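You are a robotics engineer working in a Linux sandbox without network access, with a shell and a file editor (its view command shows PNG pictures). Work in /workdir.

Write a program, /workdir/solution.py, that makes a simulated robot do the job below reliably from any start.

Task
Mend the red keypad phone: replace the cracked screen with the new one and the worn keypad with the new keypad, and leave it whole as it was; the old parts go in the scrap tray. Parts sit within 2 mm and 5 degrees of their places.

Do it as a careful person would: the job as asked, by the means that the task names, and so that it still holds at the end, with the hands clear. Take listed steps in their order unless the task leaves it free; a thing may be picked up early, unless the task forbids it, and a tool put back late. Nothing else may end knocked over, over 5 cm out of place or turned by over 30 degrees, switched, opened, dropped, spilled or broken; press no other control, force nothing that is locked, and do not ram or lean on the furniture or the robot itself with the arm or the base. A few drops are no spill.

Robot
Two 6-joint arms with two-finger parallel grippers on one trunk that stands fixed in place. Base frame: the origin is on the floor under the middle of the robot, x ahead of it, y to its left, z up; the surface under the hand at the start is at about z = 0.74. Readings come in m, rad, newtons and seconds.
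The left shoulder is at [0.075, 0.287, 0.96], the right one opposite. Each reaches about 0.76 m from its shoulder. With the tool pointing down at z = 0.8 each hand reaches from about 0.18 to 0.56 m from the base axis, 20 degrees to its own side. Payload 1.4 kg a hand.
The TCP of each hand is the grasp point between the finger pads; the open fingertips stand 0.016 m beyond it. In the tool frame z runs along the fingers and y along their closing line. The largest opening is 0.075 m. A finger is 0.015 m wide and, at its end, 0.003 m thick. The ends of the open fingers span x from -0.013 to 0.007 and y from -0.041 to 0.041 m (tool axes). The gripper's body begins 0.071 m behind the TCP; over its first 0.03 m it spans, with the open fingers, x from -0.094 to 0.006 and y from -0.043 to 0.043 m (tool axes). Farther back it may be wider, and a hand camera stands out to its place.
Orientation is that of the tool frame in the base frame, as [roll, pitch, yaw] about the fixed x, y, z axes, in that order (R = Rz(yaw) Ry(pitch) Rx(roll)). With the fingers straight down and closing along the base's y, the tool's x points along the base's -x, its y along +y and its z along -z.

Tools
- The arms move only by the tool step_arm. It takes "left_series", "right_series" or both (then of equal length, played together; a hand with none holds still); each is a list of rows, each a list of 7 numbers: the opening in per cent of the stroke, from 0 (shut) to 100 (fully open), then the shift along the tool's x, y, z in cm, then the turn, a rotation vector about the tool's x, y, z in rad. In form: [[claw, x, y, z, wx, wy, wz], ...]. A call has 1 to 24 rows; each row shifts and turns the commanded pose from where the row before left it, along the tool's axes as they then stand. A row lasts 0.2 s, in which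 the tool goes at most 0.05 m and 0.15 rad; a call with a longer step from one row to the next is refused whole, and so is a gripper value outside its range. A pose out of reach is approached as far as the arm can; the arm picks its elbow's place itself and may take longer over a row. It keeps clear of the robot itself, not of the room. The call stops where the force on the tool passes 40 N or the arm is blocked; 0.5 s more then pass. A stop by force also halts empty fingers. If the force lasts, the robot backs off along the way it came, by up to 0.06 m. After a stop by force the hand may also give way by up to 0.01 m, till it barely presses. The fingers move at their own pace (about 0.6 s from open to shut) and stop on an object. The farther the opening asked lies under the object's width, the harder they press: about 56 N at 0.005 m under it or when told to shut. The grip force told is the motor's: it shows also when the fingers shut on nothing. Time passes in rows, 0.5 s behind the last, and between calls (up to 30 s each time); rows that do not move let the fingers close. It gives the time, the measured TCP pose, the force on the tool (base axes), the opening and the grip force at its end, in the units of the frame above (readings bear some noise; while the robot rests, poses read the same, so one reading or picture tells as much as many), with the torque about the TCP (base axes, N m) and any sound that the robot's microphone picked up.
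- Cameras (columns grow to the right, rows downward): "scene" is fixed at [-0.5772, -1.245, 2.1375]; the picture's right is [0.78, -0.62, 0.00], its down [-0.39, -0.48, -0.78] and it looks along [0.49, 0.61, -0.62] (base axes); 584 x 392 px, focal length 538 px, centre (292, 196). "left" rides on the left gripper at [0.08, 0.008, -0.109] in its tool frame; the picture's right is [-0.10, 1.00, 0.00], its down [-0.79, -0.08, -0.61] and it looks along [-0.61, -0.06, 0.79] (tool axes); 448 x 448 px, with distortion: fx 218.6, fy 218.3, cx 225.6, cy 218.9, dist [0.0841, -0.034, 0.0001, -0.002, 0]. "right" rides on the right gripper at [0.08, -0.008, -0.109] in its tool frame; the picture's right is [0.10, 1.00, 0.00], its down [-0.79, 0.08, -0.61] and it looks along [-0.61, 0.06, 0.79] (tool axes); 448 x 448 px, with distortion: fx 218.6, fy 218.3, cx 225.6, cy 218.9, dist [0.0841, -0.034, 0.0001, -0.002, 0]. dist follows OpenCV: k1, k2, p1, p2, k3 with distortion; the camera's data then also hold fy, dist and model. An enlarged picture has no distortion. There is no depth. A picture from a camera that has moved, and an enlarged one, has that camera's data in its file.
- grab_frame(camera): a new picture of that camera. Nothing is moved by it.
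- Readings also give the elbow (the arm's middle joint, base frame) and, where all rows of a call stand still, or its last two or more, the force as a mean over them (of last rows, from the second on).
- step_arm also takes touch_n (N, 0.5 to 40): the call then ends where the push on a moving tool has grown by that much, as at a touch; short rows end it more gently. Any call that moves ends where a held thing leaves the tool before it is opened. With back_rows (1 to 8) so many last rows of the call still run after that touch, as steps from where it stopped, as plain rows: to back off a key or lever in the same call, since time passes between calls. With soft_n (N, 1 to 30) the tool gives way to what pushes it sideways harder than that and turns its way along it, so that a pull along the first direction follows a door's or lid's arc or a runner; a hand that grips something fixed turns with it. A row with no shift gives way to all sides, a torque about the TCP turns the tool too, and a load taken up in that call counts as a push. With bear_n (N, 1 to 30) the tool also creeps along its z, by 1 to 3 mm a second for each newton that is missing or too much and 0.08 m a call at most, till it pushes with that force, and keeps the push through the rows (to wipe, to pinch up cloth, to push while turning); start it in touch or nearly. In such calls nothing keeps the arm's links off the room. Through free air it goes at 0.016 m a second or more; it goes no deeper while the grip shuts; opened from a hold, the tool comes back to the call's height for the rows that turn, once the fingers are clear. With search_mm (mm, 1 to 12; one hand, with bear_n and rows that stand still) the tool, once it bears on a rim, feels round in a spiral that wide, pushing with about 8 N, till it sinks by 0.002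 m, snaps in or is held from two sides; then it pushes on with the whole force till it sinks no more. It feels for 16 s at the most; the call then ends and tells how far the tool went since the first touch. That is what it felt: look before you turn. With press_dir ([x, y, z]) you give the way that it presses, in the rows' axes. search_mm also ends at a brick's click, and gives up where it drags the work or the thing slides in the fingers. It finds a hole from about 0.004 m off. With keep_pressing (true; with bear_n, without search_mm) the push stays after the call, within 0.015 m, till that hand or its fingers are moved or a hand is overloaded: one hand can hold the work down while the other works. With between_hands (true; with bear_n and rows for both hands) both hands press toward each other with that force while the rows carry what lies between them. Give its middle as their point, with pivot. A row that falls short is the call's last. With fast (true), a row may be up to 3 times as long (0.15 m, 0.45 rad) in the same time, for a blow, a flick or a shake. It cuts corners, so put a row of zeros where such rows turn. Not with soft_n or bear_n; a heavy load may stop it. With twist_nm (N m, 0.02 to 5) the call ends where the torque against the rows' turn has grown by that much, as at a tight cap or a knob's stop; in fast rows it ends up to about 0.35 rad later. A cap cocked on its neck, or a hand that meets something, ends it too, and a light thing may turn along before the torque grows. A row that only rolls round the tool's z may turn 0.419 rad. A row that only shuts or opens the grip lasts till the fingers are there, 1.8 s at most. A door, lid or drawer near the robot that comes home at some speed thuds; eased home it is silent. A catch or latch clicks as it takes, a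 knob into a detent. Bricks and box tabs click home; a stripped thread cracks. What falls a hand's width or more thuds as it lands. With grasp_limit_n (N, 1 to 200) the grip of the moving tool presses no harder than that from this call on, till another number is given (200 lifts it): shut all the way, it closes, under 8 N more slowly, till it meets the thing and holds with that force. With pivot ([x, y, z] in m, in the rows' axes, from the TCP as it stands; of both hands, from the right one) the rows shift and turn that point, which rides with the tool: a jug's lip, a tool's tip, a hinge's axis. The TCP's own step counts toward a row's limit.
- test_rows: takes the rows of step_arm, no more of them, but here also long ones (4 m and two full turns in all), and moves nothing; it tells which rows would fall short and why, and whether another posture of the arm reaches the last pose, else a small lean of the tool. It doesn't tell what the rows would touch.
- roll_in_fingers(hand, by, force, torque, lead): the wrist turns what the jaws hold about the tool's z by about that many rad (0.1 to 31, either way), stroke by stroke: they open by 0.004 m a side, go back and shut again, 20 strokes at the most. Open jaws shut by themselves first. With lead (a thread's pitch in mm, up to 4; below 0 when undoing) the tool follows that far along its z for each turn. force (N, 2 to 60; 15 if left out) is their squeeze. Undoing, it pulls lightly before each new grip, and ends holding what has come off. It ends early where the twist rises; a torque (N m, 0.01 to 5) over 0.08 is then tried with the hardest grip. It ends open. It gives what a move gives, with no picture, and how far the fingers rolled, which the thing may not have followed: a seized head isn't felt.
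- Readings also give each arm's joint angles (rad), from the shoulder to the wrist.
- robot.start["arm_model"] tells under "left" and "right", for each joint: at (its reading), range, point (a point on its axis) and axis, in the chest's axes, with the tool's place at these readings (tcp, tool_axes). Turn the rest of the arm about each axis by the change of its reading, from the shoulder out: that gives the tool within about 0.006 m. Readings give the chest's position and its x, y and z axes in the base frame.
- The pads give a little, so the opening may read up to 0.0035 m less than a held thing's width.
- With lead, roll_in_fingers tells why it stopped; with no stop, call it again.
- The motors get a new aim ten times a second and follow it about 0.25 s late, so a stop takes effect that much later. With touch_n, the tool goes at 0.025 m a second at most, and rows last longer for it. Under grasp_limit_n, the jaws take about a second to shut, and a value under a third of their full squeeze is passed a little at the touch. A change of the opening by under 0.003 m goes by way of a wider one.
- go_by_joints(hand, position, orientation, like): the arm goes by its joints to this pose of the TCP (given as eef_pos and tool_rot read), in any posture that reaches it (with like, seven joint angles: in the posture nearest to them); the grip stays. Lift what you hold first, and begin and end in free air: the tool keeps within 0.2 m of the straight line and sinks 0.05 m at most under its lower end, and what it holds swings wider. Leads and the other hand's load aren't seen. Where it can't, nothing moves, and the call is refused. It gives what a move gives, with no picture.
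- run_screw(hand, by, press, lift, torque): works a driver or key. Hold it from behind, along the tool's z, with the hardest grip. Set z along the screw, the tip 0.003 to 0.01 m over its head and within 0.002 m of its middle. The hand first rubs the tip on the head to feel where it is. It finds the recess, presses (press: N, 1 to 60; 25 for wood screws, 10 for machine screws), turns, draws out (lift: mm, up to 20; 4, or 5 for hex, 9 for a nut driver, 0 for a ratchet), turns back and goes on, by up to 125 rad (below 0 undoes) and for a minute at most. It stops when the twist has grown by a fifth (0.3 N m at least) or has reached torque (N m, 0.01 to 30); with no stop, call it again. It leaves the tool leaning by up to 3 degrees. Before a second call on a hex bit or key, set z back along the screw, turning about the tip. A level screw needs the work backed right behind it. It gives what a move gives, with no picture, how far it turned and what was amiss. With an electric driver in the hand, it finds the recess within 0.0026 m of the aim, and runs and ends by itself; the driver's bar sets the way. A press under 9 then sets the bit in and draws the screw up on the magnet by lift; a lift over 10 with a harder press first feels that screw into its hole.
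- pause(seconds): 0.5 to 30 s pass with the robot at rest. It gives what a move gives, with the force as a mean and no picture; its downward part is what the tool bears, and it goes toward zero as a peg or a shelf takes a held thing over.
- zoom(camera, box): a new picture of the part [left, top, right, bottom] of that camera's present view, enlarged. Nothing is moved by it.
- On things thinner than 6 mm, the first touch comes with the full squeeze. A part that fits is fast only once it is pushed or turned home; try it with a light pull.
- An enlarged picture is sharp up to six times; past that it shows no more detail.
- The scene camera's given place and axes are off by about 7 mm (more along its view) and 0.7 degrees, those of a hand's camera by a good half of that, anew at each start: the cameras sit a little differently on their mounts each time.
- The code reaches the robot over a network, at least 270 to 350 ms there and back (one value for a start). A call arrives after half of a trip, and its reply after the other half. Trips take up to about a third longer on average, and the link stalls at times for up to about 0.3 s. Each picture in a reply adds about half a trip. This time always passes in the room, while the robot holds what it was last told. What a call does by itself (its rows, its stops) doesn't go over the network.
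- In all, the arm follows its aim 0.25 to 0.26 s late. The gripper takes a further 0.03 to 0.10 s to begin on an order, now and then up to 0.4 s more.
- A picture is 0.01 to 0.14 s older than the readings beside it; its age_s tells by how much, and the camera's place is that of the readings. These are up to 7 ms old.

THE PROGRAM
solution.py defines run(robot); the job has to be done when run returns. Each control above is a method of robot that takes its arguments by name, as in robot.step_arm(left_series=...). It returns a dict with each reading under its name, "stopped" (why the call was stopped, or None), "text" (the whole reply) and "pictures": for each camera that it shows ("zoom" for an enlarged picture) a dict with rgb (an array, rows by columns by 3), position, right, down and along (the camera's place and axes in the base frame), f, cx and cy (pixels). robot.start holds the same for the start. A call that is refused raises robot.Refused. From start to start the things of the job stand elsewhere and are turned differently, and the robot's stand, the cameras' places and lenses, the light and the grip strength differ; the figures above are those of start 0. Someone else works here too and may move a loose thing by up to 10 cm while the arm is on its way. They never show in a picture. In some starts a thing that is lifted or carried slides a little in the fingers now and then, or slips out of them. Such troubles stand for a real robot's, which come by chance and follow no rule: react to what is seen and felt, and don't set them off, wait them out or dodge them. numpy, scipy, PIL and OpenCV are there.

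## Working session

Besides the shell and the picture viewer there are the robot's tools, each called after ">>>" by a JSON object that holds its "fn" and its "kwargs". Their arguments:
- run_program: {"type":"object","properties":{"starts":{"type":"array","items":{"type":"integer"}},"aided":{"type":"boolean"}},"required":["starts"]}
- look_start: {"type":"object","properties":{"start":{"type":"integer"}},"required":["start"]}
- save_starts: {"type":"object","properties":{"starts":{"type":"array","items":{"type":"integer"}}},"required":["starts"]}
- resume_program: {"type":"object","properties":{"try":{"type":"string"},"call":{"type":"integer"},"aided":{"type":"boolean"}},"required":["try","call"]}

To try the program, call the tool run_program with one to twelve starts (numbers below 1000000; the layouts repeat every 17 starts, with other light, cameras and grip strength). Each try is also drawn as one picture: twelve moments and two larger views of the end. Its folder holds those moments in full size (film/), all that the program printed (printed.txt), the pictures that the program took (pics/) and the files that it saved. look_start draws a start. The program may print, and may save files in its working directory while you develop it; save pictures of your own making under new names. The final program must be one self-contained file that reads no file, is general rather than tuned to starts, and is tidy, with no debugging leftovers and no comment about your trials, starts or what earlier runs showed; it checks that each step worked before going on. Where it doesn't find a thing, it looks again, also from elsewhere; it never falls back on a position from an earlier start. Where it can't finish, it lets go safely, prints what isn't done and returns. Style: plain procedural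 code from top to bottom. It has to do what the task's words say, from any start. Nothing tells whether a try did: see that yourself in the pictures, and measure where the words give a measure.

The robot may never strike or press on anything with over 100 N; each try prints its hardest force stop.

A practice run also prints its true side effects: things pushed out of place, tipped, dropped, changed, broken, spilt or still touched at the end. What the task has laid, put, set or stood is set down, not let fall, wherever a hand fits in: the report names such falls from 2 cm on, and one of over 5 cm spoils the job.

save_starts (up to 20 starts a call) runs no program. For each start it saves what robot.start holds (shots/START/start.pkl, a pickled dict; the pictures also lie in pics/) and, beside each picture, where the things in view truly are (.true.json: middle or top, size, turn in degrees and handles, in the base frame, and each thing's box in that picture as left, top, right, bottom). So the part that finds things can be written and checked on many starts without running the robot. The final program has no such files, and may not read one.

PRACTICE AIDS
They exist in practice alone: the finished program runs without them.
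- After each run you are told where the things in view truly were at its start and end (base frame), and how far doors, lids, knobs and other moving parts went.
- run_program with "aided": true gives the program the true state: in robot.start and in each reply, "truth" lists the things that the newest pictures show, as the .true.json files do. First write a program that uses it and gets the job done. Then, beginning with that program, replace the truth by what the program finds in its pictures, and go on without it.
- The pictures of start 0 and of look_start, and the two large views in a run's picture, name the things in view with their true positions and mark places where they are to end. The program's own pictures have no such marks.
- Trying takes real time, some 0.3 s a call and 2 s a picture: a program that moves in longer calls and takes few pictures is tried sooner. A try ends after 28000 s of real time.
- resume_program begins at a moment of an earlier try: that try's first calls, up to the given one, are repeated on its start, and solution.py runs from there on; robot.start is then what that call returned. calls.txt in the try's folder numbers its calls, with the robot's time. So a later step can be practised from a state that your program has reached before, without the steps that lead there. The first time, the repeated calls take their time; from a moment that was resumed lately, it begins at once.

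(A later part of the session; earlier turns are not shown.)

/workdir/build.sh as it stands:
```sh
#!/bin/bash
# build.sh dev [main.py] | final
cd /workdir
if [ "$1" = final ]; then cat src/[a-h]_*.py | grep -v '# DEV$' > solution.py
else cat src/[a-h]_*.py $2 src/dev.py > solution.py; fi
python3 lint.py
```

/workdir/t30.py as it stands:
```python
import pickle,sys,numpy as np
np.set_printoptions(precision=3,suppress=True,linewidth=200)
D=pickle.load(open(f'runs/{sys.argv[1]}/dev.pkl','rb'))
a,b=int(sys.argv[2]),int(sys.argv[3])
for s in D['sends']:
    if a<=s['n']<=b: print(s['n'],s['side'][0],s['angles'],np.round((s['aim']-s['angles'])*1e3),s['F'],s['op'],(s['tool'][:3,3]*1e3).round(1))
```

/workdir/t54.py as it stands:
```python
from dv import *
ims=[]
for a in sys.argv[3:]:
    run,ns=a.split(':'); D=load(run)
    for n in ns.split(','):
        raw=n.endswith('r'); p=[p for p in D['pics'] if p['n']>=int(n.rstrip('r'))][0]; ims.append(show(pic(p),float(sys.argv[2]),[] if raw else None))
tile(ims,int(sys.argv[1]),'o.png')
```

>>> {"fn": "run_program", "kwargs": {"starts": [56,62,54,57,59,61,63,66], "aided": true}}

```text
start 56: the program ran to its end; ended at 2308 s after 624 calls; force stops 0; side effects: none; picture: runs/026_start56/film.png
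truly, at the start (base frame, m): new screen middle [0.344, -0.306, 0.755], turned -124.0 degrees; new keypad middle [0.271, -0.257, 0.757], turned -124.0 degrees; keypad phone body middle [0.355, -0.04, 0.766], turned -90.0 degrees; red front cover middle [0.355, -0.04, 0.773], turned -90.0 degrees; cracked screen middle [0.38, -0.04, 0.772], turned -90.0 degrees; worn keypad middle [0.329, -0.04, 0.773], turned -90.0 degrees; mend scrap top [0.36, 0.25, 0.744], turned -110.0 degrees; spares board middle [0.304, -0.279, 0.746], turned -124.0 degrees; phone vice middle [0.355, -0.04, 0.753], turned -90.0 degrees; scrap tray middle [0.36, 0.25, 0.752], turned -110.0 degrees; leaflet middle [0.626, -0.052, 0.873], turned -100.0 degrees; orange cloth middle [0.619, -0.371, 0.757], its own corners [[0.601, -0.398, 0.741], [0.632, -0.461, 0.741], [0.639, -0.432, 0.767], [0.612, -0.385, 0.8]], 16% lying open
truly, at the end (base frame, m): new screen middle [0.38, -0.04, 0.772], turned -90.0 degrees; new keypad middle [0.329, -0.04, 0.774], turned -90.0 degrees; keypad phone body middle [0.355, -0.04, 0.766], turned -90.0 degrees; red front cover middle [0.355, -0.04, 0.773], turned -90.0 degrees; cracked screen middle [0.378, 0.002, 0.752], turned -101.0 degrees; worn keypad middle [0.375, 0.249, 0.748], turned -110.0 degrees; mend scrap top [0.36, 0.25, 0.744], turned -110.0 degrees; spares board middle [0.304, -0.279, 0.746], turned -124.0 degrees; scrap tray middle [0.36, 0.25, 0.752], turned -110.0 degrees; phone vice middle [0.355, -0.04, 0.753], turned -90.0 degrees; green cloth middle [0.615, 0.288, 0.757], its own corners [[0.62, 0.396, 0.741], [0.656, 0.274, 0.748], [0.607, 0.235, 0.783], [0.536, 0.371, 0.741]], 35% lying open; orange cloth middle [0.619, -0.371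, 0.757], its own corners [[0.601, -0.398, 0.741], [0.632, -0.461, 0.741], [0.639, -0.432, 0.767], [0.612, -0.385, 0.8]], 16% lying open
INJECT park cover [-6.0, 57.0, 42.0]
Trying again: the cover is not in the fingers
INJECT scrap worn keypad [-22.0, 1.0, 46.0]
Trying again: the worn keypad is not in the fingers
INJECT scrap cracked screen [18.0, 42.0, 45.0]
Trying again: the cracked screen is not in the fingers
Trying again: the fingers do not get round the cracked screen
Trying again: the cracked screen is not where it was
Trying again: stopped in row 7 (right hand): the held thing left the tool; the commanded pose is now the measured one
Trying again: the cracked screen is not where it was
Trying again: the cracked screen is not where it was
Trying again: the fingers do not get round the cracked screen
Trying again: stopped in row 8 (right hand): the held thing left the tool; the commanded pose is now the measured one
INJECT fit_in new screen [-13.0, -216.0, 44.0]
Trying again: the new screen is not in the fingers
INJECT close_up [-9.0, 102.0, 45.0]
Trying again: the cover is not in the fingers
Not done: scrap the cracked screen

start 62: the program ran to its end; ended at 435 s after 235 calls; force stops 0; side effects: none; picture: runs/026_start62/film.png
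truly, at the start (base frame, m): new screen middle [0.492, -0.089, 0.755], turned -59.0 degrees; new keypad middle [0.417, -0.133, 0.757], turned -59.0 degrees; keypad phone body middle [0.455, 0.11, 0.766], turned -90.0 degrees; red front cover middle [0.455, 0.11, 0.773], turned -90.0 degrees; cracked screen middle [0.481, 0.11, 0.772], turned -90.0 degrees; worn keypad middle [0.43, 0.11, 0.773], turned -90.0 degrees; mend scrap top [0.441, 0.424, 0.744], turned -90.0 degrees; phone vice middle [0.455, 0.11, 0.753], turned -90.0 degrees; scrap tray middle [0.441, 0.424, 0.752], turned -90.0 degrees; spares board middle [0.451, -0.113, 0.746], turned -59.0 degrees
truly, at the end (base frame, m): new screen middle [0.481, 0.11, 0.772], turned -90.0 degrees; new keypad middle [0.43, 0.11, 0.773], turned -90.0 degrees; keypad phone body middle [0.455, 0.11, 0.766], turned -90.0 degrees; red front cover middle [0.455, 0.11, 0.773], turned -90.0 degrees; cracked screen middle [0.397, 0.423, 0.746], turned -89.0 degrees; worn keypad middle [0.46, 0.421, 0.748], turned -89.0 degrees; mend scrap top [0.441, 0.424, 0.744], turned -90.0 degrees; scrap tray middle [0.441, 0.424, 0.752], turned -90.0 degrees; spares board middle [0.451, -0.113, 0.746], turned -59.0 degrees; phone vice middle [0.455, 0.11, 0.753], turned -90.0 degrees
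INJECT park cover [0.0, 1.0, 44.0]
Trying again: the cover is not in the fingers
INJECT scrap cracked screen [27.0, 1.0, 46.0]
Trying again: the cracked screen is not in the fingers
The phone is mended.

start 54: the program ran to its end; ended at 497 s after 145 calls; force stops 0; side effects: none; picture: runs/026_start54/film.png
truly, at the start (base frame, m): new screen middle [0.436, -0.145, 0.755], turned -77.0 degrees; new keypad middle [0.35, -0.165, 0.757], turned -77.0 degrees; keypad phone body middle [0.355, 0.06, 0.766], turned -90.0 degrees; red front cover middle [0.355, 0.06, 0.773], turned -90.0 degrees; cracked screen middle [0.381, 0.06, 0.772], turned -90.0 degrees; worn keypad middle [0.33, 0.06, 0.773], turned -90.0 degrees; mend scrap top [0.342, 0.339, 0.744], turned -72.0 degrees; phone vice middle [0.355, 0.06, 0.753], turned -90.0 degrees; scrap tray middle [0.342, 0.339, 0.752], turned -72.0 degrees; spares board middle [0.389, -0.156, 0.746], turned -77.0 degrees; leaflet middle [0.668, 0.022, 0.873], turned -93.0 degrees; green cloth middle [0.615, 0.388, 0.757], its own corners [[0.62, 0.496, 0.741], [0.656, 0.374, 0.748], [0.607, 0.335, 0.783], [0.536, 0.471, 0.741]], 35% lying open
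truly, at the end (base frame, m): new screen middle [0.436, -0.145, 0.755], turned -77.0 degrees; new keypad middle [0.35, -0.165, 0.757], turned -77.0 degrees; keypad phone body middle [0.355, 0.06, 0.766], turned -90.0 degrees; red front cover middle [0.356, 0.089, 0.767], turned -89.0 degrees; cracked screen middle [0.381, 0.06, 0.772], turned -90.0 degrees; worn keypad middle [0.33, 0.06, 0.773], turned -90.0 degrees; mend scrap top [0.342, 0.339, 0.744], turned -72.0 degrees; scrap tray middle [0.342, 0.339, 0.752], turned -72.0 degrees; spares board middle [0.389, -0.156, 0.746], turned -77.0 degrees; phone vice middle [0.355, 0.06, 0.753], turned -90.0 degrees; green cloth middle [0.615, 0.388, 0.757], its own corners [[0.62, 0.496, 0.741], [0.656, 0.374, 0.748], [0.607, 0.335, 0.783], [0.536, 0.471, 0.741]], 35% lying open; orange cloth middle [0.619, -0.271, 0.757], its own corners [[0.602, -0.298, 0.741], [0.632, -0.361, 0.741], [0.639, -0.332, 0.767], [0.612, -0.285, 0.8]], 16% lying open
INJECT park cover [1.0, 9.0, 43.0]
Trying again: the cover is not in the fingers
Trying again: the cover is not where it was
Trying again: the cover is not where it was
Trying again: the cover is not where it was
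Trying again: the cover is not where it was
Trying again: the cover is not where it was
Trying again: the cover is not where it was
Trying again: the cover is not where it was
Not done: take the cover off, scrap the worn keypad, scrap the cracked screen, fit the new screen, fit the new keypad, click the cover on

start 57: the program ran to its end; ended at 462 s after 248 calls; force stops 0; side effects: none; picture: runs/026_start57/film.png
truly, at the start (base frame, m): new screen middle [0.402, -0.228, 0.755], turned -106.0 degrees; new keypad middle [0.318, -0.203, 0.757], turned -106.0 degrees; keypad phone body middle [0.355, 0.01, 0.766], turned -90.0 degrees; red front cover middle [0.355, 0.01, 0.773], turned -90.0 degrees; cracked screen middle [0.381, 0.01, 0.772], turned -90.0 degrees; worn keypad middle [0.33, 0.01, 0.773], turned -90.0 degrees; mend scrap top [0.346, 0.322, 0.744], turned -106.0 degrees; spares board middle [0.356, -0.214, 0.746], turned -106.0 degrees; phone vice middle [0.355, 0.01, 0.753], turned -90.0 degrees; scrap tray middle [0.346, 0.322, 0.752], turned -106.0 degrees; leaflet middle [0.67, -0.014, 0.873], turned -94.0 degrees; orange cloth middle [0.619, -0.321, 0.757], its own corners [[0.601, -0.348, 0.741], [0.632, -0.411, 0.741], [0.639, -0.382, 0.767], [0.612, -0.335, 0.8]], 16% lying open; green cloth middle [0.615, 0.338, 0.757], its own corners [[0.62, 0.446, 0.741], [0.656, 0.324, 0.748], [0.607, 0.285, 0.783], [0.536, 0.421, 0.741]], 35% lying open
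truly, at the end (base frame, m): new screen middle [0.38, 0.01, 0.772], turned -90.0 degrees; new keypad middle [0.329, 0.01, 0.773], turned -90.0 degrees; keypad phone body middle [0.355, 0.01, 0.766], turned -90.0 degrees; red front cover middle [0.355, 0.01, 0.773], turned -90.0 degrees; cracked screen middle [0.305, 0.345, 0.746], turned -105.0 degrees; worn keypad middle [0.364, 0.328, 0.748], turned -106.0 degrees; mend scrap top [0.349, 0.331, 0.744], turned -106.0 degrees; scrap tray middle [0.349, 0.331, 0.752], turned -106.0 degrees; spares board middle [0.356, -0.214, 0.746], turned -106.0 degrees; phone vice middle [0.355, 0.01, 0.753], turned -90.0 degrees; green cloth middle [0.615, 0.338, 0.757], its own corners [[0.62, 0.446, 0.741], [0.656, 0.324, 0.748], [0.607, 0.285, 0.783], [0.536, 0.421, 0.741]], 35% lying open; orange cloth middle [0.619, -0.321, 0.757], its own corners [[0.601, -0.348, 0.741], [0.632, -0.411, 0.741], [0.639, -0.382, 0.767], [0.612, -0.335, 0.8]], 16% lying open
INJECT scrap worn keypad [-30.0, 48.0, 45.0]
Trying again: the worn keypad is not in the fingers
INJECT scrap cracked screen [-37.0, 232.0, 45.0]
Trying again: the cracked screen is not in the fingers
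The phone is mended.

start 59: the program ran to its end; ended at 544 s after 277 calls; force stops 0; side effects: none; picture: runs/026_start59/film.png
truly, at the start (base frame, m): new screen middle [0.563, -0.121, 0.755], turned -97.0 degrees; new keypad middle [0.476, -0.11, 0.757], turned -97.0 degrees; keypad phone body middle [0.505, 0.06, 0.766], turned -90.0 degrees; red front cover middle [0.505, 0.06, 0.773], turned -90.0 degrees; cracked screen middle [0.531, 0.06, 0.772], turned -90.0 degrees; worn keypad middle [0.48, 0.06, 0.773], turned -90.0 degrees; mend scrap top [0.498, 0.365, 0.744], turned -69.0 degrees; phone vice middle [0.505, 0.06, 0.753], turned -90.0 degrees; scrap tray middle [0.498, 0.365, 0.752], turned -69.0 degrees; spares board middle [0.515, -0.115, 0.746], turned -97.0 degrees
truly, at the end (base frame, m): new screen middle [0.53, 0.06, 0.772], turned -90.0 degrees; new keypad middle [0.479, 0.06, 0.774], turned -90.0 degrees; keypad phone body middle [0.505, 0.06, 0.766], turned -90.0 degrees; red front cover middle [0.505, 0.06, 0.773], turned -90.0 degrees; cracked screen middle [0.46, 0.351, 0.746], turned -69.0 degrees; worn keypad middle [0.515, 0.374, 0.748], turned -68.0 degrees; mend scrap top [0.498, 0.365, 0.744], turned -69.0 degrees; scrap tray middle [0.498, 0.365, 0.752], turned -69.0 degrees; spares board middle [0.515, -0.115, 0.746], turned -97.0 degrees; phone vice middle [0.505, 0.06, 0.753], turned -90.0 degrees
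INJECT fit_in new screen [38.0, -81.0, 46.0]
Trying again: the new screen is not in the fingers
INJECT fit_in new keypad [-35.0, -136.0, 44.0]
Trying again: the new keypad is not in the fingers
INJECT close_up [-12.0, 100.0, 43.0]
Trying again: the cover is not in the fingers
The phone is mended.

start 61: the program ran to its end; ended at 515 s after 269 calls; force stops 0; side effects: none; picture: runs/026_start61/film.png
truly, at the start (base frame, m): new screen middle [0.422, -0.287, 0.755], turned -116.0 degrees; new keypad middle [0.343, -0.249, 0.757], turned -116.0 degrees; keypad phone body middle [0.355, -0.09, 0.766], turned -90.0 degrees; red front cover middle [0.355, -0.09, 0.773], turned -90.0 degrees; cracked screen middle [0.38, -0.09, 0.772], turned -90.0 degrees; worn keypad middle [0.329, -0.09, 0.773], turned -90.0 degrees; mend scrap top [0.355, 0.19, 0.744], turned -60.0 degrees; spares board middle [0.379, -0.267, 0.746], turned -116.0 degrees; phone vice middle [0.355, -0.09, 0.753], turned -90.0 degrees; scrap tray middle [0.355, 0.19, 0.752], turned -60.0 degrees; leaflet middle [0.626, -0.119, 0.873], turned -87.0 degrees; orange cloth middle [0.619, -0.421, 0.757], its own corners [[0.601, -0.448, 0.741], [0.632, -0.511, 0.741], [0.639, -0.482, 0.767], [0.612, -0.435, 0.8]], 16% lying open; green cloth middle [0.615, 0.238, 0.757], its own corners [[0.62, 0.346, 0.741], [0.656, 0.224, 0.748], [0.607, 0.185, 0.783], [0.536, 0.321, 0.741]], 35% lying open
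truly, at the end (base frame, m): new screen middle [0.38, -0.09, 0.772], turned -90.0 degrees; new keypad middle [0.329, -0.09, 0.773], turned -90.0 degrees; keypad phone body middle [0.355, -0.09, 0.766], turned -90.0 degrees; red front cover middle [0.355, -0.09, 0.773], turned -90.0 degrees; cracked screen middle [0.318, 0.171, 0.746], turned -60.0 degrees; worn keypad middle [0.369, 0.197, 0.748], turned -60.0 degrees; mend scrap top [0.355, 0.19, 0.744], turned -60.0 degrees; spares board middle [0.379, -0.267, 0.746], turned -116.0 degrees; scrap tray middle [0.355, 0.19, 0.752], turned -60.0 degrees; phone vice middle [0.355, -0.09, 0.753], turned -90.0 degrees; green cloth middle [0.615, 0.238, 0.757], its own corners [[0.62, 0.346, 0.741], [0.656, 0.224, 0.748], [0.607, 0.185, 0.783], [0.536, 0.321, 0.741]], 35% lying open; orange cloth middle [0.619, -0.421, 0.757], its own corners [[0.601, -0.448, 0.741], [0.632, -0.511, 0.741], [0.639, -0.482, 0.767], [0.612, -0.435, 0.8]], 16% lying open; leaflet middle [0.626, -0.119, 0.873], turned -87.0 degrees
INJECT park cover [2.0, 1.0, 45.0]
Trying again: the cover is not in the fingers
INJECT scrap cracked screen [28.0, -1.0, 50.0]
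Trying again: the cracked screen is not in the fingers
INJECT fit_in new screen [40.0, -64.0, 45.0]
Trying again: the new screen is not in the fingers
INJECT fit_in new keypad [-10.0, -162.0, 45.0]
Trying again: the new keypad is not in the fingers
The phone is mended.

start 63: the program ran to its end; ended at 673 s after 310 calls; force stops 0; side effects: none; picture: runs/026_start63/film.png
truly, at the start (base frame, m): new screen middle [0.438, -0.082, 0.755], turned -106.0 degrees; new keypad middle [0.354, -0.058, 0.757], turned -106.0 degrees; keypad phone body middle [0.455, 0.11, 0.766], turned -90.0 degrees; red front cover middle [0.455, 0.11, 0.773], turned -90.0 degrees; cracked screen middle [0.481, 0.11, 0.772], turned -90.0 degrees; worn keypad middle [0.43, 0.11, 0.773], turned -90.0 degrees; mend scrap top [0.458, 0.386, 0.744], turned -91.0 degrees; spares board middle [0.392, -0.069, 0.746], turned -106.0 degrees; scrap tray middle [0.458, 0.386, 0.752], turned -91.0 degrees; phone vice middle [0.455, 0.11, 0.753], turned -90.0 degrees; leaflet middle [0.691, 0.101, 0.873], turned -85.0 degrees
truly, at the end (base frame, m): new screen middle [0.48, 0.11, 0.772], turned -90.0 degrees; new keypad middle [0.429, 0.11, 0.773], turned -90.0 degrees; keypad phone body middle [0.455, 0.11, 0.766], turned -90.0 degrees; red front cover middle [0.455, 0.11, 0.773], turned -90.0 degrees; cracked screen middle [0.476, 0.388, 0.746], turned -66.0 degrees; worn keypad middle [0.42, 0.347, 0.748], turned -91.0 degrees; mend scrap top [0.458, 0.386, 0.744], turned -91.0 degrees; scrap tray middle [0.458, 0.386, 0.752], turned -91.0 degrees; phone vice middle [0.455, 0.11, 0.753], turned -90.0 degrees; spares board middle [0.392, -0.069, 0.746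], turned -106.0 degrees
INJECT park cover [-8.0, 86.0, 42.0]
Trying again: the cover is not in the fingers
INJECT scrap worn keypad [-34.0, 245.0, 44.0]
Trying again: the worn keypad is not in the fingers
Trying again: stopped in row 2 (left hand): the held thing left the tool; the commanded pose is now the measured one
Trying again: the new screen has moved
INJECT close_up [-2.0, 14.0, 43.0]
Trying again: the cover is not in the fingers
The phone is mended.

start 66: the program ran to its end; ended at 711 s after 295 calls; force stops 0; side effects: none; picture: runs/026_start66/film.png
truly, at the start (base frame, m): new screen middle [0.36, -0.285, 0.755], turned -98.0 degrees; new keypad middle [0.273, -0.273, 0.757], turned -98.0 degrees; keypad phone body middle [0.355, -0.04, 0.766], turned -90.0 degrees; red front cover middle [0.355, -0.04, 0.773], turned -90.0 degrees; cracked screen middle [0.38, -0.04, 0.772], turned -90.0 degrees; worn keypad middle [0.329, -0.04, 0.773], turned -90.0 degrees; mend scrap top [0.356, 0.276, 0.744], turned -120.0 degrees; spares board middle [0.313, -0.279, 0.746], turned -98.0 degrees; phone vice middle [0.355, -0.04, 0.753], turned -90.0 degrees; scrap tray middle [0.356, 0.276, 0.752], turned -120.0 degrees; leaflet middle [0.663, -0.064, 0.873], turned -89.0 degrees; orange cloth middle [0.619, -0.371, 0.757], its own corners [[0.601, -0.398, 0.741], [0.632, -0.461, 0.741], [0.639, -0.432, 0.767], [0.612, -0.385, 0.8]], 16% lying open; green cloth middle [0.615, 0.288, 0.757], its own corners [[0.62, 0.396, 0.741], [0.656, 0.274, 0.748], [0.607, 0.235, 0.783], [0.536, 0.371, 0.741]], 35% lying open
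truly, at the end (base frame, m): new screen middle [0.223, -0.028, 0.742], turned -44.0 degrees; new keypad middle [0.273, -0.273, 0.757], turned -98.0 degrees; keypad phone body middle [0.355, -0.04, 0.766], turned -90.0 degrees; red front cover middle [0.356, 0.07, 0.744], turned -91.0 degrees; cracked screen middle [0.318, 0.295, 0.746], turned -120.0 degrees; worn keypad middle [0.37, 0.261, 0.748], turned -120.0 degrees; mend scrap top [0.356, 0.276, 0.744], turned -120.0 degrees; spares board middle [0.313, -0.279, 0.746], turned -98.0 degrees; scrap tray middle [0.356, 0.276, 0.752], turned -120.0 degrees; phone vice middle [0.355, -0.04, 0.753], turned -90.0 degrees; green cloth middle [0.615, 0.288, 0.757], its own corners [[0.62, 0.396, 0.741], [0.656, 0.274, 0.748], [0.607, 0.235, 0.783], [0.536, 0.371, 0.741]], 35% lying open; orange cloth middle [0.619, -0.371, 0.757], its own corners [[0.601, -0.398, 0.741], [0.632, -0.461, 0.741], [0.639, -0.432, 0.767], [0.612, -0.385, 0.8]], 16% lying open
INJECT park cover [-6.0, 40.0, 42.0]
Trying again: the cover is not in the fingers
Trying again: the cover is not where it was
Trying again: the cover is not where it was
Trying again: the cover is not where it was
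Trying again: the cover is not where it was
INJECT fit_in new screen [27.0, -74.0, 46.0]
Trying again: the new screen is not in the fingers
Trying again: something is in the way under the new screen
Trying again: something is in the way under the new screen
Trying again: the fingers do not get round the new screen
Trying again: the fingers do not get round the new screen
Trying again: the fingers do not get round the new screen
Trying again: the fingers do not get round the new screen
Trying again: the fingers do not get round the new screen
Not done: fit the new screen, fit the new keypad, click the cover on
```

```bash
cd /workdir && ./build.sh dev; ./pr 026_start54 28 70 | grep -v "fallen?" | cut -c1-150; echo; ./pr 026_start66 28 110 | grep -v "fallen?" | cut -c1-150; n=$(grep -m1 "left the tool" runs/026_start63/log.txt | sed -E 's/\[([0-9]+).*/\1/'); echo; ./pr 026_start63 $((n-12)) $((n+25)) | cut -c1-150
```

```text
[28 62s] PRINT INJECT park cover [1.0, 9.0, 43.0]
[28 62s] PRINT Trying again: the cover is not in the fingers
[35 71s] look_around cover left [350.9 75.2 752. ] 0.186 [ 0.9 17.6 13.8 -630. 3.2 -10.3] 0.98
[35 71s] hindrance [np.float64(14.9), np.float64(4.9)] False
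[35 71s] choose cover left True 10 0
[38 86s] sight cover 0.51 [ 4.2 2. 7. -49.1 -49.7 -68.9]
[39 86s] sight cover 0.67 [ 4.2 3.3 7.2 -18.5 -101.5 26.2]
[44 86s] look_around cover left [351.8 92.8 765.8] 0.166 None 0.66
[44 86s] PRINT Trying again: the cover is not where it was
[51 123s] look_around cover left [351.8 92.8 765.8] 0.186 [ -0.6 1.3 -1.1 -625.7 2.7 -10. ] 0.98
[51 123s] hindrance [np.float64(15.8), np.float64(-3.0)] False
[51 123s] choose cover left True 10 0
[54 139s] sight cover 0.52 [ 4.7 1.6 8. -49.5 -46.8 -73.2]
[55 139s] sight cover 0.65 [ 5. 1.9 7.9 -23.5 -102.6 26.7]
[60 139s] look_around cover left [351.2 94.1 764.8] 0.166 None 0.62
[60 139s] PRINT Trying again: the cover is not where it was
[67 182s] look_around cover left [351.2 94.1 764.8] 0.186 [ -0. 0.2 -0.2 -625.9 1.8 -10. ] 0.98
[67 182s] hindrance [np.float64(16.0), np.float64(-2.7)] False
[67 182s] choose cover left True 10 0
[70 200s] sight cover 0.47 [ 4.9 0.6 8. -50.8 -49.5 -69.1]

[28 60s] held cover 1.01 [ 0.2 0.6 0.1 -1.3 -0.1 0.4]
[28 60s] picked cover 0.047
[31 68s] PRINT INJECT park cover [-6.0, 40.0, 42.0]
[31 68s] PRINT Trying again: the cover is not in the fingers
[38 76s] look_around cover left [349.7 7.7 752. ] 0.186 [ 0.2 0.6 6.6 -511.5 10.9 -76.5] 0.91
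[38 76s] hindrance [np.float64(11.1), np.float64(-5.6)] False
[38 76s] choose cover left True 10 0
[41 92s] sight cover 0.49 [-7.3 -1.4 0.6 26.2 21.9 22. ]
[42 92s] sight cover 0.68 [ -4.5 -11. -3.8 -71.1 47.6 -8.6]
[48 92s] look_around cover left [349.9 8.3 758.6] 0.166 [ -5.2 -10.8 -3.6 -582.9 55.4 -70.9] 0.77
[48 92s] PRINT Trying again: the cover is not where it was
[55 138s] look_around cover left [349.9 8.3 758.6] 0.186 [ 0.4 1.5 -0.7 -509. 11.8 -71.5] 0.91
[55 138s] hindrance [np.float64(11.8), np.float64(-5.1)] False
[55 138s] choose cover left True 10 0
[58 156s] sight cover 0.51 [-7.4 -2.6 1.4 22.6 22.6 13.1]
[59 156s] sight cover 0.7 [ -4.5 -12.6 -3. -75.3 43.8 -12.2]
[66 156s] look_around cover left [350.2 9.8 757.8] 0.166 [ -4.5 -13.8 -1.8 -587.2 51.1 -71.5] 0.75
[66 156s] PRINT Trying again: the cover is not where it was
[73 211s] look_around cover left [350.2 9.8 757.8] 0.186 [ -0.2 -1. 0.3 -510.7 10.9 -73.9] 0.93
[73 211s] hindrance [np.float64(11.5), np.float64(-5.2)] False
[73 211s] choose cover left True 10 0
[76 230s] sight cover 0.51 [ -7.6 -3.9 -0. -3.5 62.2 -43.8]
[77 230s] sight cover 0.7 [ -4.2 -11.4 -3.5 -71.6 46.1 -11.2]
[84 230s] look_around cover left [350. 8.8 758.1] 0.166 [ -4.5 -12.3 -2.8 -584.9 52.6 -72.6] 0.77
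[84 230s] PRINT Trying again: the cover is not where it was
[91 286s] look_around cover left [350. 8.8 758.1] 0.186 [ -0.2 0.9 -0.2 -508.7 11.1 -72.5] 0.94
[91 286s] hindrance [np.float64(11.8), np.float64(-5.0)] False
[91 286s] choose cover left True 10 0
[94 302s] sight cover 0.49 [-6.9 -2.7 1.1 25.7 16. 24.9]
[95 302s] sight cover 0.7 [ -4.2 -12.4 -3.2 -73.8 45.5 -11.5]
[101 302s] look_around cover left [349.9 9.7 757.9] 0.166 [ -4.6 -13.2 -2.3 -584.6 52.4 -71.8] 0.76
[101 302s] PRINT Trying again: the cover is not where it was
[107 349s] look_around cover left [349.9 9.7 757.9] 0.186 [ 3.3 0.3 -4.5 -450. -33.5 -84. ] 0.93
[107 349s] hindrance [np.float64(17.2), np.float64(2.8)] False
[107 349s] choose cover right True 10 0

[96 223s] sight new screen 1.0 [ 0.3 -7.9 8.4 -7. 17.6 8.1]
[96 223s] miss [ -1. -10.6 -19. -12. 12.9 0.3]
[98 226s] sight new screen 1.0 [-0.3 -0.7 0.2 -2.7 2.7 0.1]
[98 226s] miss [ -1.1 -1.4 -14.9 -4.9 1. 2.6]
[100 229s] sight new screen 1.0 [-0.2 0.3 -0.3 0.5 0.6 -1. ]
[100 229s] miss [-1.2 0.2 -1.5 4.1 4.8 -4.6]
[102 231s] sight new screen 1.0 [-0.3 -0.1 -0.2 0.3 -0.3 -0.3]
[102 231s] miss [-0.2 1. -1.4 8.2 -0.3 -2.8]
[104 234s] sight new screen 1.0 [ 0.9 0.4 0.3 2.3 -3.8 1.6]
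[104 234s] miss [ 5. -4.1 5.4 -9.7 -17.9 -2.8]
[106 236s] sight new screen 1.0 [ 0.2 -0.2 0.1 -1.6 0.5 0.4]
[106 236s] miss [-0.3 -0.2 -0.3 1.8 1.8 -4. ]
[107 239s] REPLY step_arm ['stopped in row 2 (left hand): the held thing left the tool; the commanded pose is now the measured one'] stopped in row 2 
[107 239s] PRINT Trying again: stopped in row 2 (left hand): the held thing left the tool; the commanded pose is now the measured one
[115 255s] look_around new screen right [443.9 -95.6 752. ] 0.151 [ -5.8 -3.9 -4.3 -7.5 -12.5 -253.6] 0.93
[115 255s] hindrance [np.float64(-5.9), np.float64(-5.7)] False
[115 255s] choose new screen left False 20 0
[118 271s] sight new screen 1.0 [-1.1 -6.7 10.2 -1. 15.6 6.2]
[118 271s] miss [ 0.6 -7.2 -19.5 -6.1 13.9 1.4]
[120 274s] sight new screen 1.0 [-0.9 -0.5 -0. -1.3 2.6 -2.1]
[120 274s] miss [ -2.2 -1.7 -15.5 -3.9 5.2 -2. ]
[122 277s] sight new screen 1.0 [ 0.3 -0.5 0. -1.5 -0.9 -0.3]
[122 277s] miss [-1.1 -0.4 -2.5 0.4 4.2 -1.6]
[124 280s] sight new screen 1.0 [-0.6 0.5 -0. 2.3 1.6 -0.4]
[124 280s] miss [-1.1 1. -2.2 6.1 3.9 -0.3]
[126 282s] sight new screen 1.0 [ 0.4 -0.2 -0. -1. -1.7 -0.3]
[126 282s] miss [ 1.6 -1.3 2.2 -0.6 -4.2 -4.2]
[128 284s] sight new screen 0.36 [ 2.1 -4.1 -0.4 -5.2 -105.5 -18.6]
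[129 284s] sight new screen 0.37 [-11.1 7.8 10.4 20.9 -71.9 10.1]
[131 284s] fallen? new screen 0.44 [ 16. 3.4 -8.5 -50.5 288. -400.1]
[132 284s] fallen? new screen 0.5 [ 20.8 12. -9.7 -79.5 246.4 -783.2]
```

```bash
cd /workdir && ./pr 026_start63 128 175 | grep -v "fallen?" | cut -c1-150; python3 t30.py 026_start63 100 128; python3 t54.py 4 1 026_start54:35,38,39,40r 026_start66:38,42 026_start63:106,114,126,128,129,130r
```

```text
[128 284s] sight new screen 0.36 [ 2.1 -4.1 -0.4 -5.2 -105.5 -18.6]
[129 284s] sight new screen 0.37 [-11.1 7.8 10.4 20.9 -71.9 10.1]
[133 284s] look_around new screen left [ 436.1 -106.9 757.9] 0.131 [ -0.6 2.7 -1.2 451.9 -64.4 -249.8] 1.0
[134 284s] sight new screen 1.0 [-0. 0.5 -0. 1.1 0.7 0.5]
[134 284s] miss [ -2. 2.5 -2.4 456.6 -120.5 0.5]
[134 284s] PRINT Trying again: the new screen has moved
[137 321s] hindrance [np.float64(4.2), np.float64(-5.9)] False
[137 321s] choose new screen right True 10 1
[141 334s] sight new screen 1.0 [-2.2 9.7 -7.7 24.7 50.1 2.4]
[141 334s] miss [ -3. 9.5 -39.7 27.3 56. 1.7]
[143 337s] sight new screen 1.0 [ 1.4 -0.3 0.5 0.2 1.4 -1.2]
[143 337s] miss [ 1.5 -0.3 -15.5 -2.4 2.7 -0.2]
[145 340s] sight new screen 1.0 [ 1.5 -1.6 -0.1 -1.4 0.2 -2.7]
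[145 340s] miss [ 0.8 -1.1 -1.6 -2.2 2.9 -2.2]
[147 343s] sight new screen 1.0 [-0.1 -0. -0.2 -1.5 -0.1 1.1]
[147 343s] miss [-0.2 -0.3 -1.3 3.2 10.4 -8.1]
[149 345s] sight new screen 1.0 [-0.7 1.2 0.1 0.5 0.5 2.7]
[149 345s] miss [-0.5 1.4 -0.4 16. 6.7 10.1]
[153 355s] held new screen 1.0 [ 0.7 -0.5 0.1 -1.2 1.2 -10.4]
[153 355s] picked new screen 0.041
[155 360s] held new screen 1.0 [-0. 0. -0. 0.3 -0.4 0.1]
[156 364s] set down new screen [ 0.5 -0.8 1.9 -4.5 1.5 -0.1]
[159 369s] sight new screen 1.0 [-2.2 0.1 -0.1 -2.3 40.1 2.9]
[159 369s] hindrance [np.float64(-2.8), np.float64(-1.2)] False
[159 369s] choose new screen left False 10 0
[163 381s] sight new screen 1.0 [ 0.4 -0.4 -1.8 0.5 -31. 5. ]
[163 381s] miss [ 0.3 -2.1 -33.9 -3.6 -27.7 3.8]
[165 384s] sight new screen 1.0 [-0.4 -1.2 0.7 0.5 -1.5 -2.2]
[165 384s] miss [ -1.6 0.1 -13. 2.3 -2.3 -4.3]
[167 387s] sight new screen 1.0 [-0.3 0.3 -0. 1.6 -0.2 -0.2]
[167 387s] miss [-1. -0. -1.4 4.6 2.2 -3.2]
[169 390s] sight new screen 1.0 [-0.2 -0.4 0.1 -3.9 2.3 0.5]
[169 390s] miss [-0.6 0.1 -1.3 4.9 1. -2.8]
[171 392s] sight new screen 1.0 [ 0.1 -0. -0.3 0.6 -0.5 -0.7]
[171 392s] miss [ 0.5 -0.5 0.4 2. -3.4 -2.5]
[174 398s] held new screen 1.0 [ 0. 0.4 0.4 0. -0.3 0.6]
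[174 398s] picked new screen 0.0349
101 l [0.801 1.168 0.813 0.887 1.668 0.546] [ 2. 14. 12. -5. -9.  3.] [-4.2, 5.0, 0.3] 0.0518 [436.4 -93.8 776.8]
103 l [0.801 1.17  0.833 0.89  1.672 0.546] [ 2. 12. -7. -7.  5.  2.] [1.6, -0.6, -0.2] 0.0518 [432.2 -88.6 770.4]
105 l [0.8   1.169 0.813 0.888 1.677 0.546] [ 3. 13. -7. -5.  5.  2.] [0.2, 0.5, 2.2] 0.0518 [437.4 -92.5 776.2]
108 l [0.8   1.166 0.799 0.892 1.681 0.545] [-1.  0.  2. -2. -1. -0.] [2.9, -2.3, 0.6] 0.027 [440.6 -94.3 781.5]
109 l [0.799 1.139 0.764 0.95  1.681 0.545] [ -0. -20. -23.  22.  -1.   0.] [0.3, 1.0, -2.2] 0.027 [440.8 -94.1 803.5]
113 l [-0.192 -0.296  2.391  0.771  1.482 -0.147] [  0. -12.  10.  11.  -4.  -1.] [0.8, -1.7, 0.5] 0.027 [271.3 330.4 897.8]
114 r [0.528 0.514 1.493 0.936 1.703 0.511] [  4.  10. -14.  12.  13.   6.] [-2.1, -1.8, -0.9] 0.0749 [411.8 -95.4 897.1]
116 r [-0.114 -0.238  2.357  0.784  1.567 -0.125] [-12. -11.   8.  10. -16. -11.] [1.1, 1.3, 1.0] 0.0749 [ 270.6 -329.1  897.5]
117 l [0.835 1.041 0.993 0.766 1.751 0.59 ] [  1.  11.   5. -16.   5.   1.] [2.9, -2.1, 1.1] 0.0518 [431.8 -97.8 796.1]
119 l [0.836 1.086 0.922 0.799 1.742 0.596] [  4.  12.  -8.   6. -11.   9.] [-3.4, 3.0, -0.5] 0.0518 [ 433.9 -103.8  792.1]
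121 l [0.838 1.101 0.946 0.756 1.738 0.599] [  4.  15.   7. -12. -11.   7.] [1.8, -1.6, 1.1] 0.0518 [ 433.1 -105.5  779.1]
123 l [0.838 1.101 0.948 0.754 1.735 0.599] [  4.  15.  15. -20. -11.   7.] [1.2, -2.5, 1.2] 0.0518 [ 432.5 -106.2  778.8]
125 l [0.839 1.101 0.963 0.747 1.735 0.603] [  3.  14.   1. -14. -12.   8.] [-3.8, 3.9, 1.2] 0.0518 [ 430.3 -104.2  774.4]
127 l [0.839 1.1   0.954 0.745 1.735 0.595] [  3.  15.  -9. -11. -12.  -6.] [-5.9, 6.0, 0.4] 0.0518 [ 432.7 -106.3  777.5]
```

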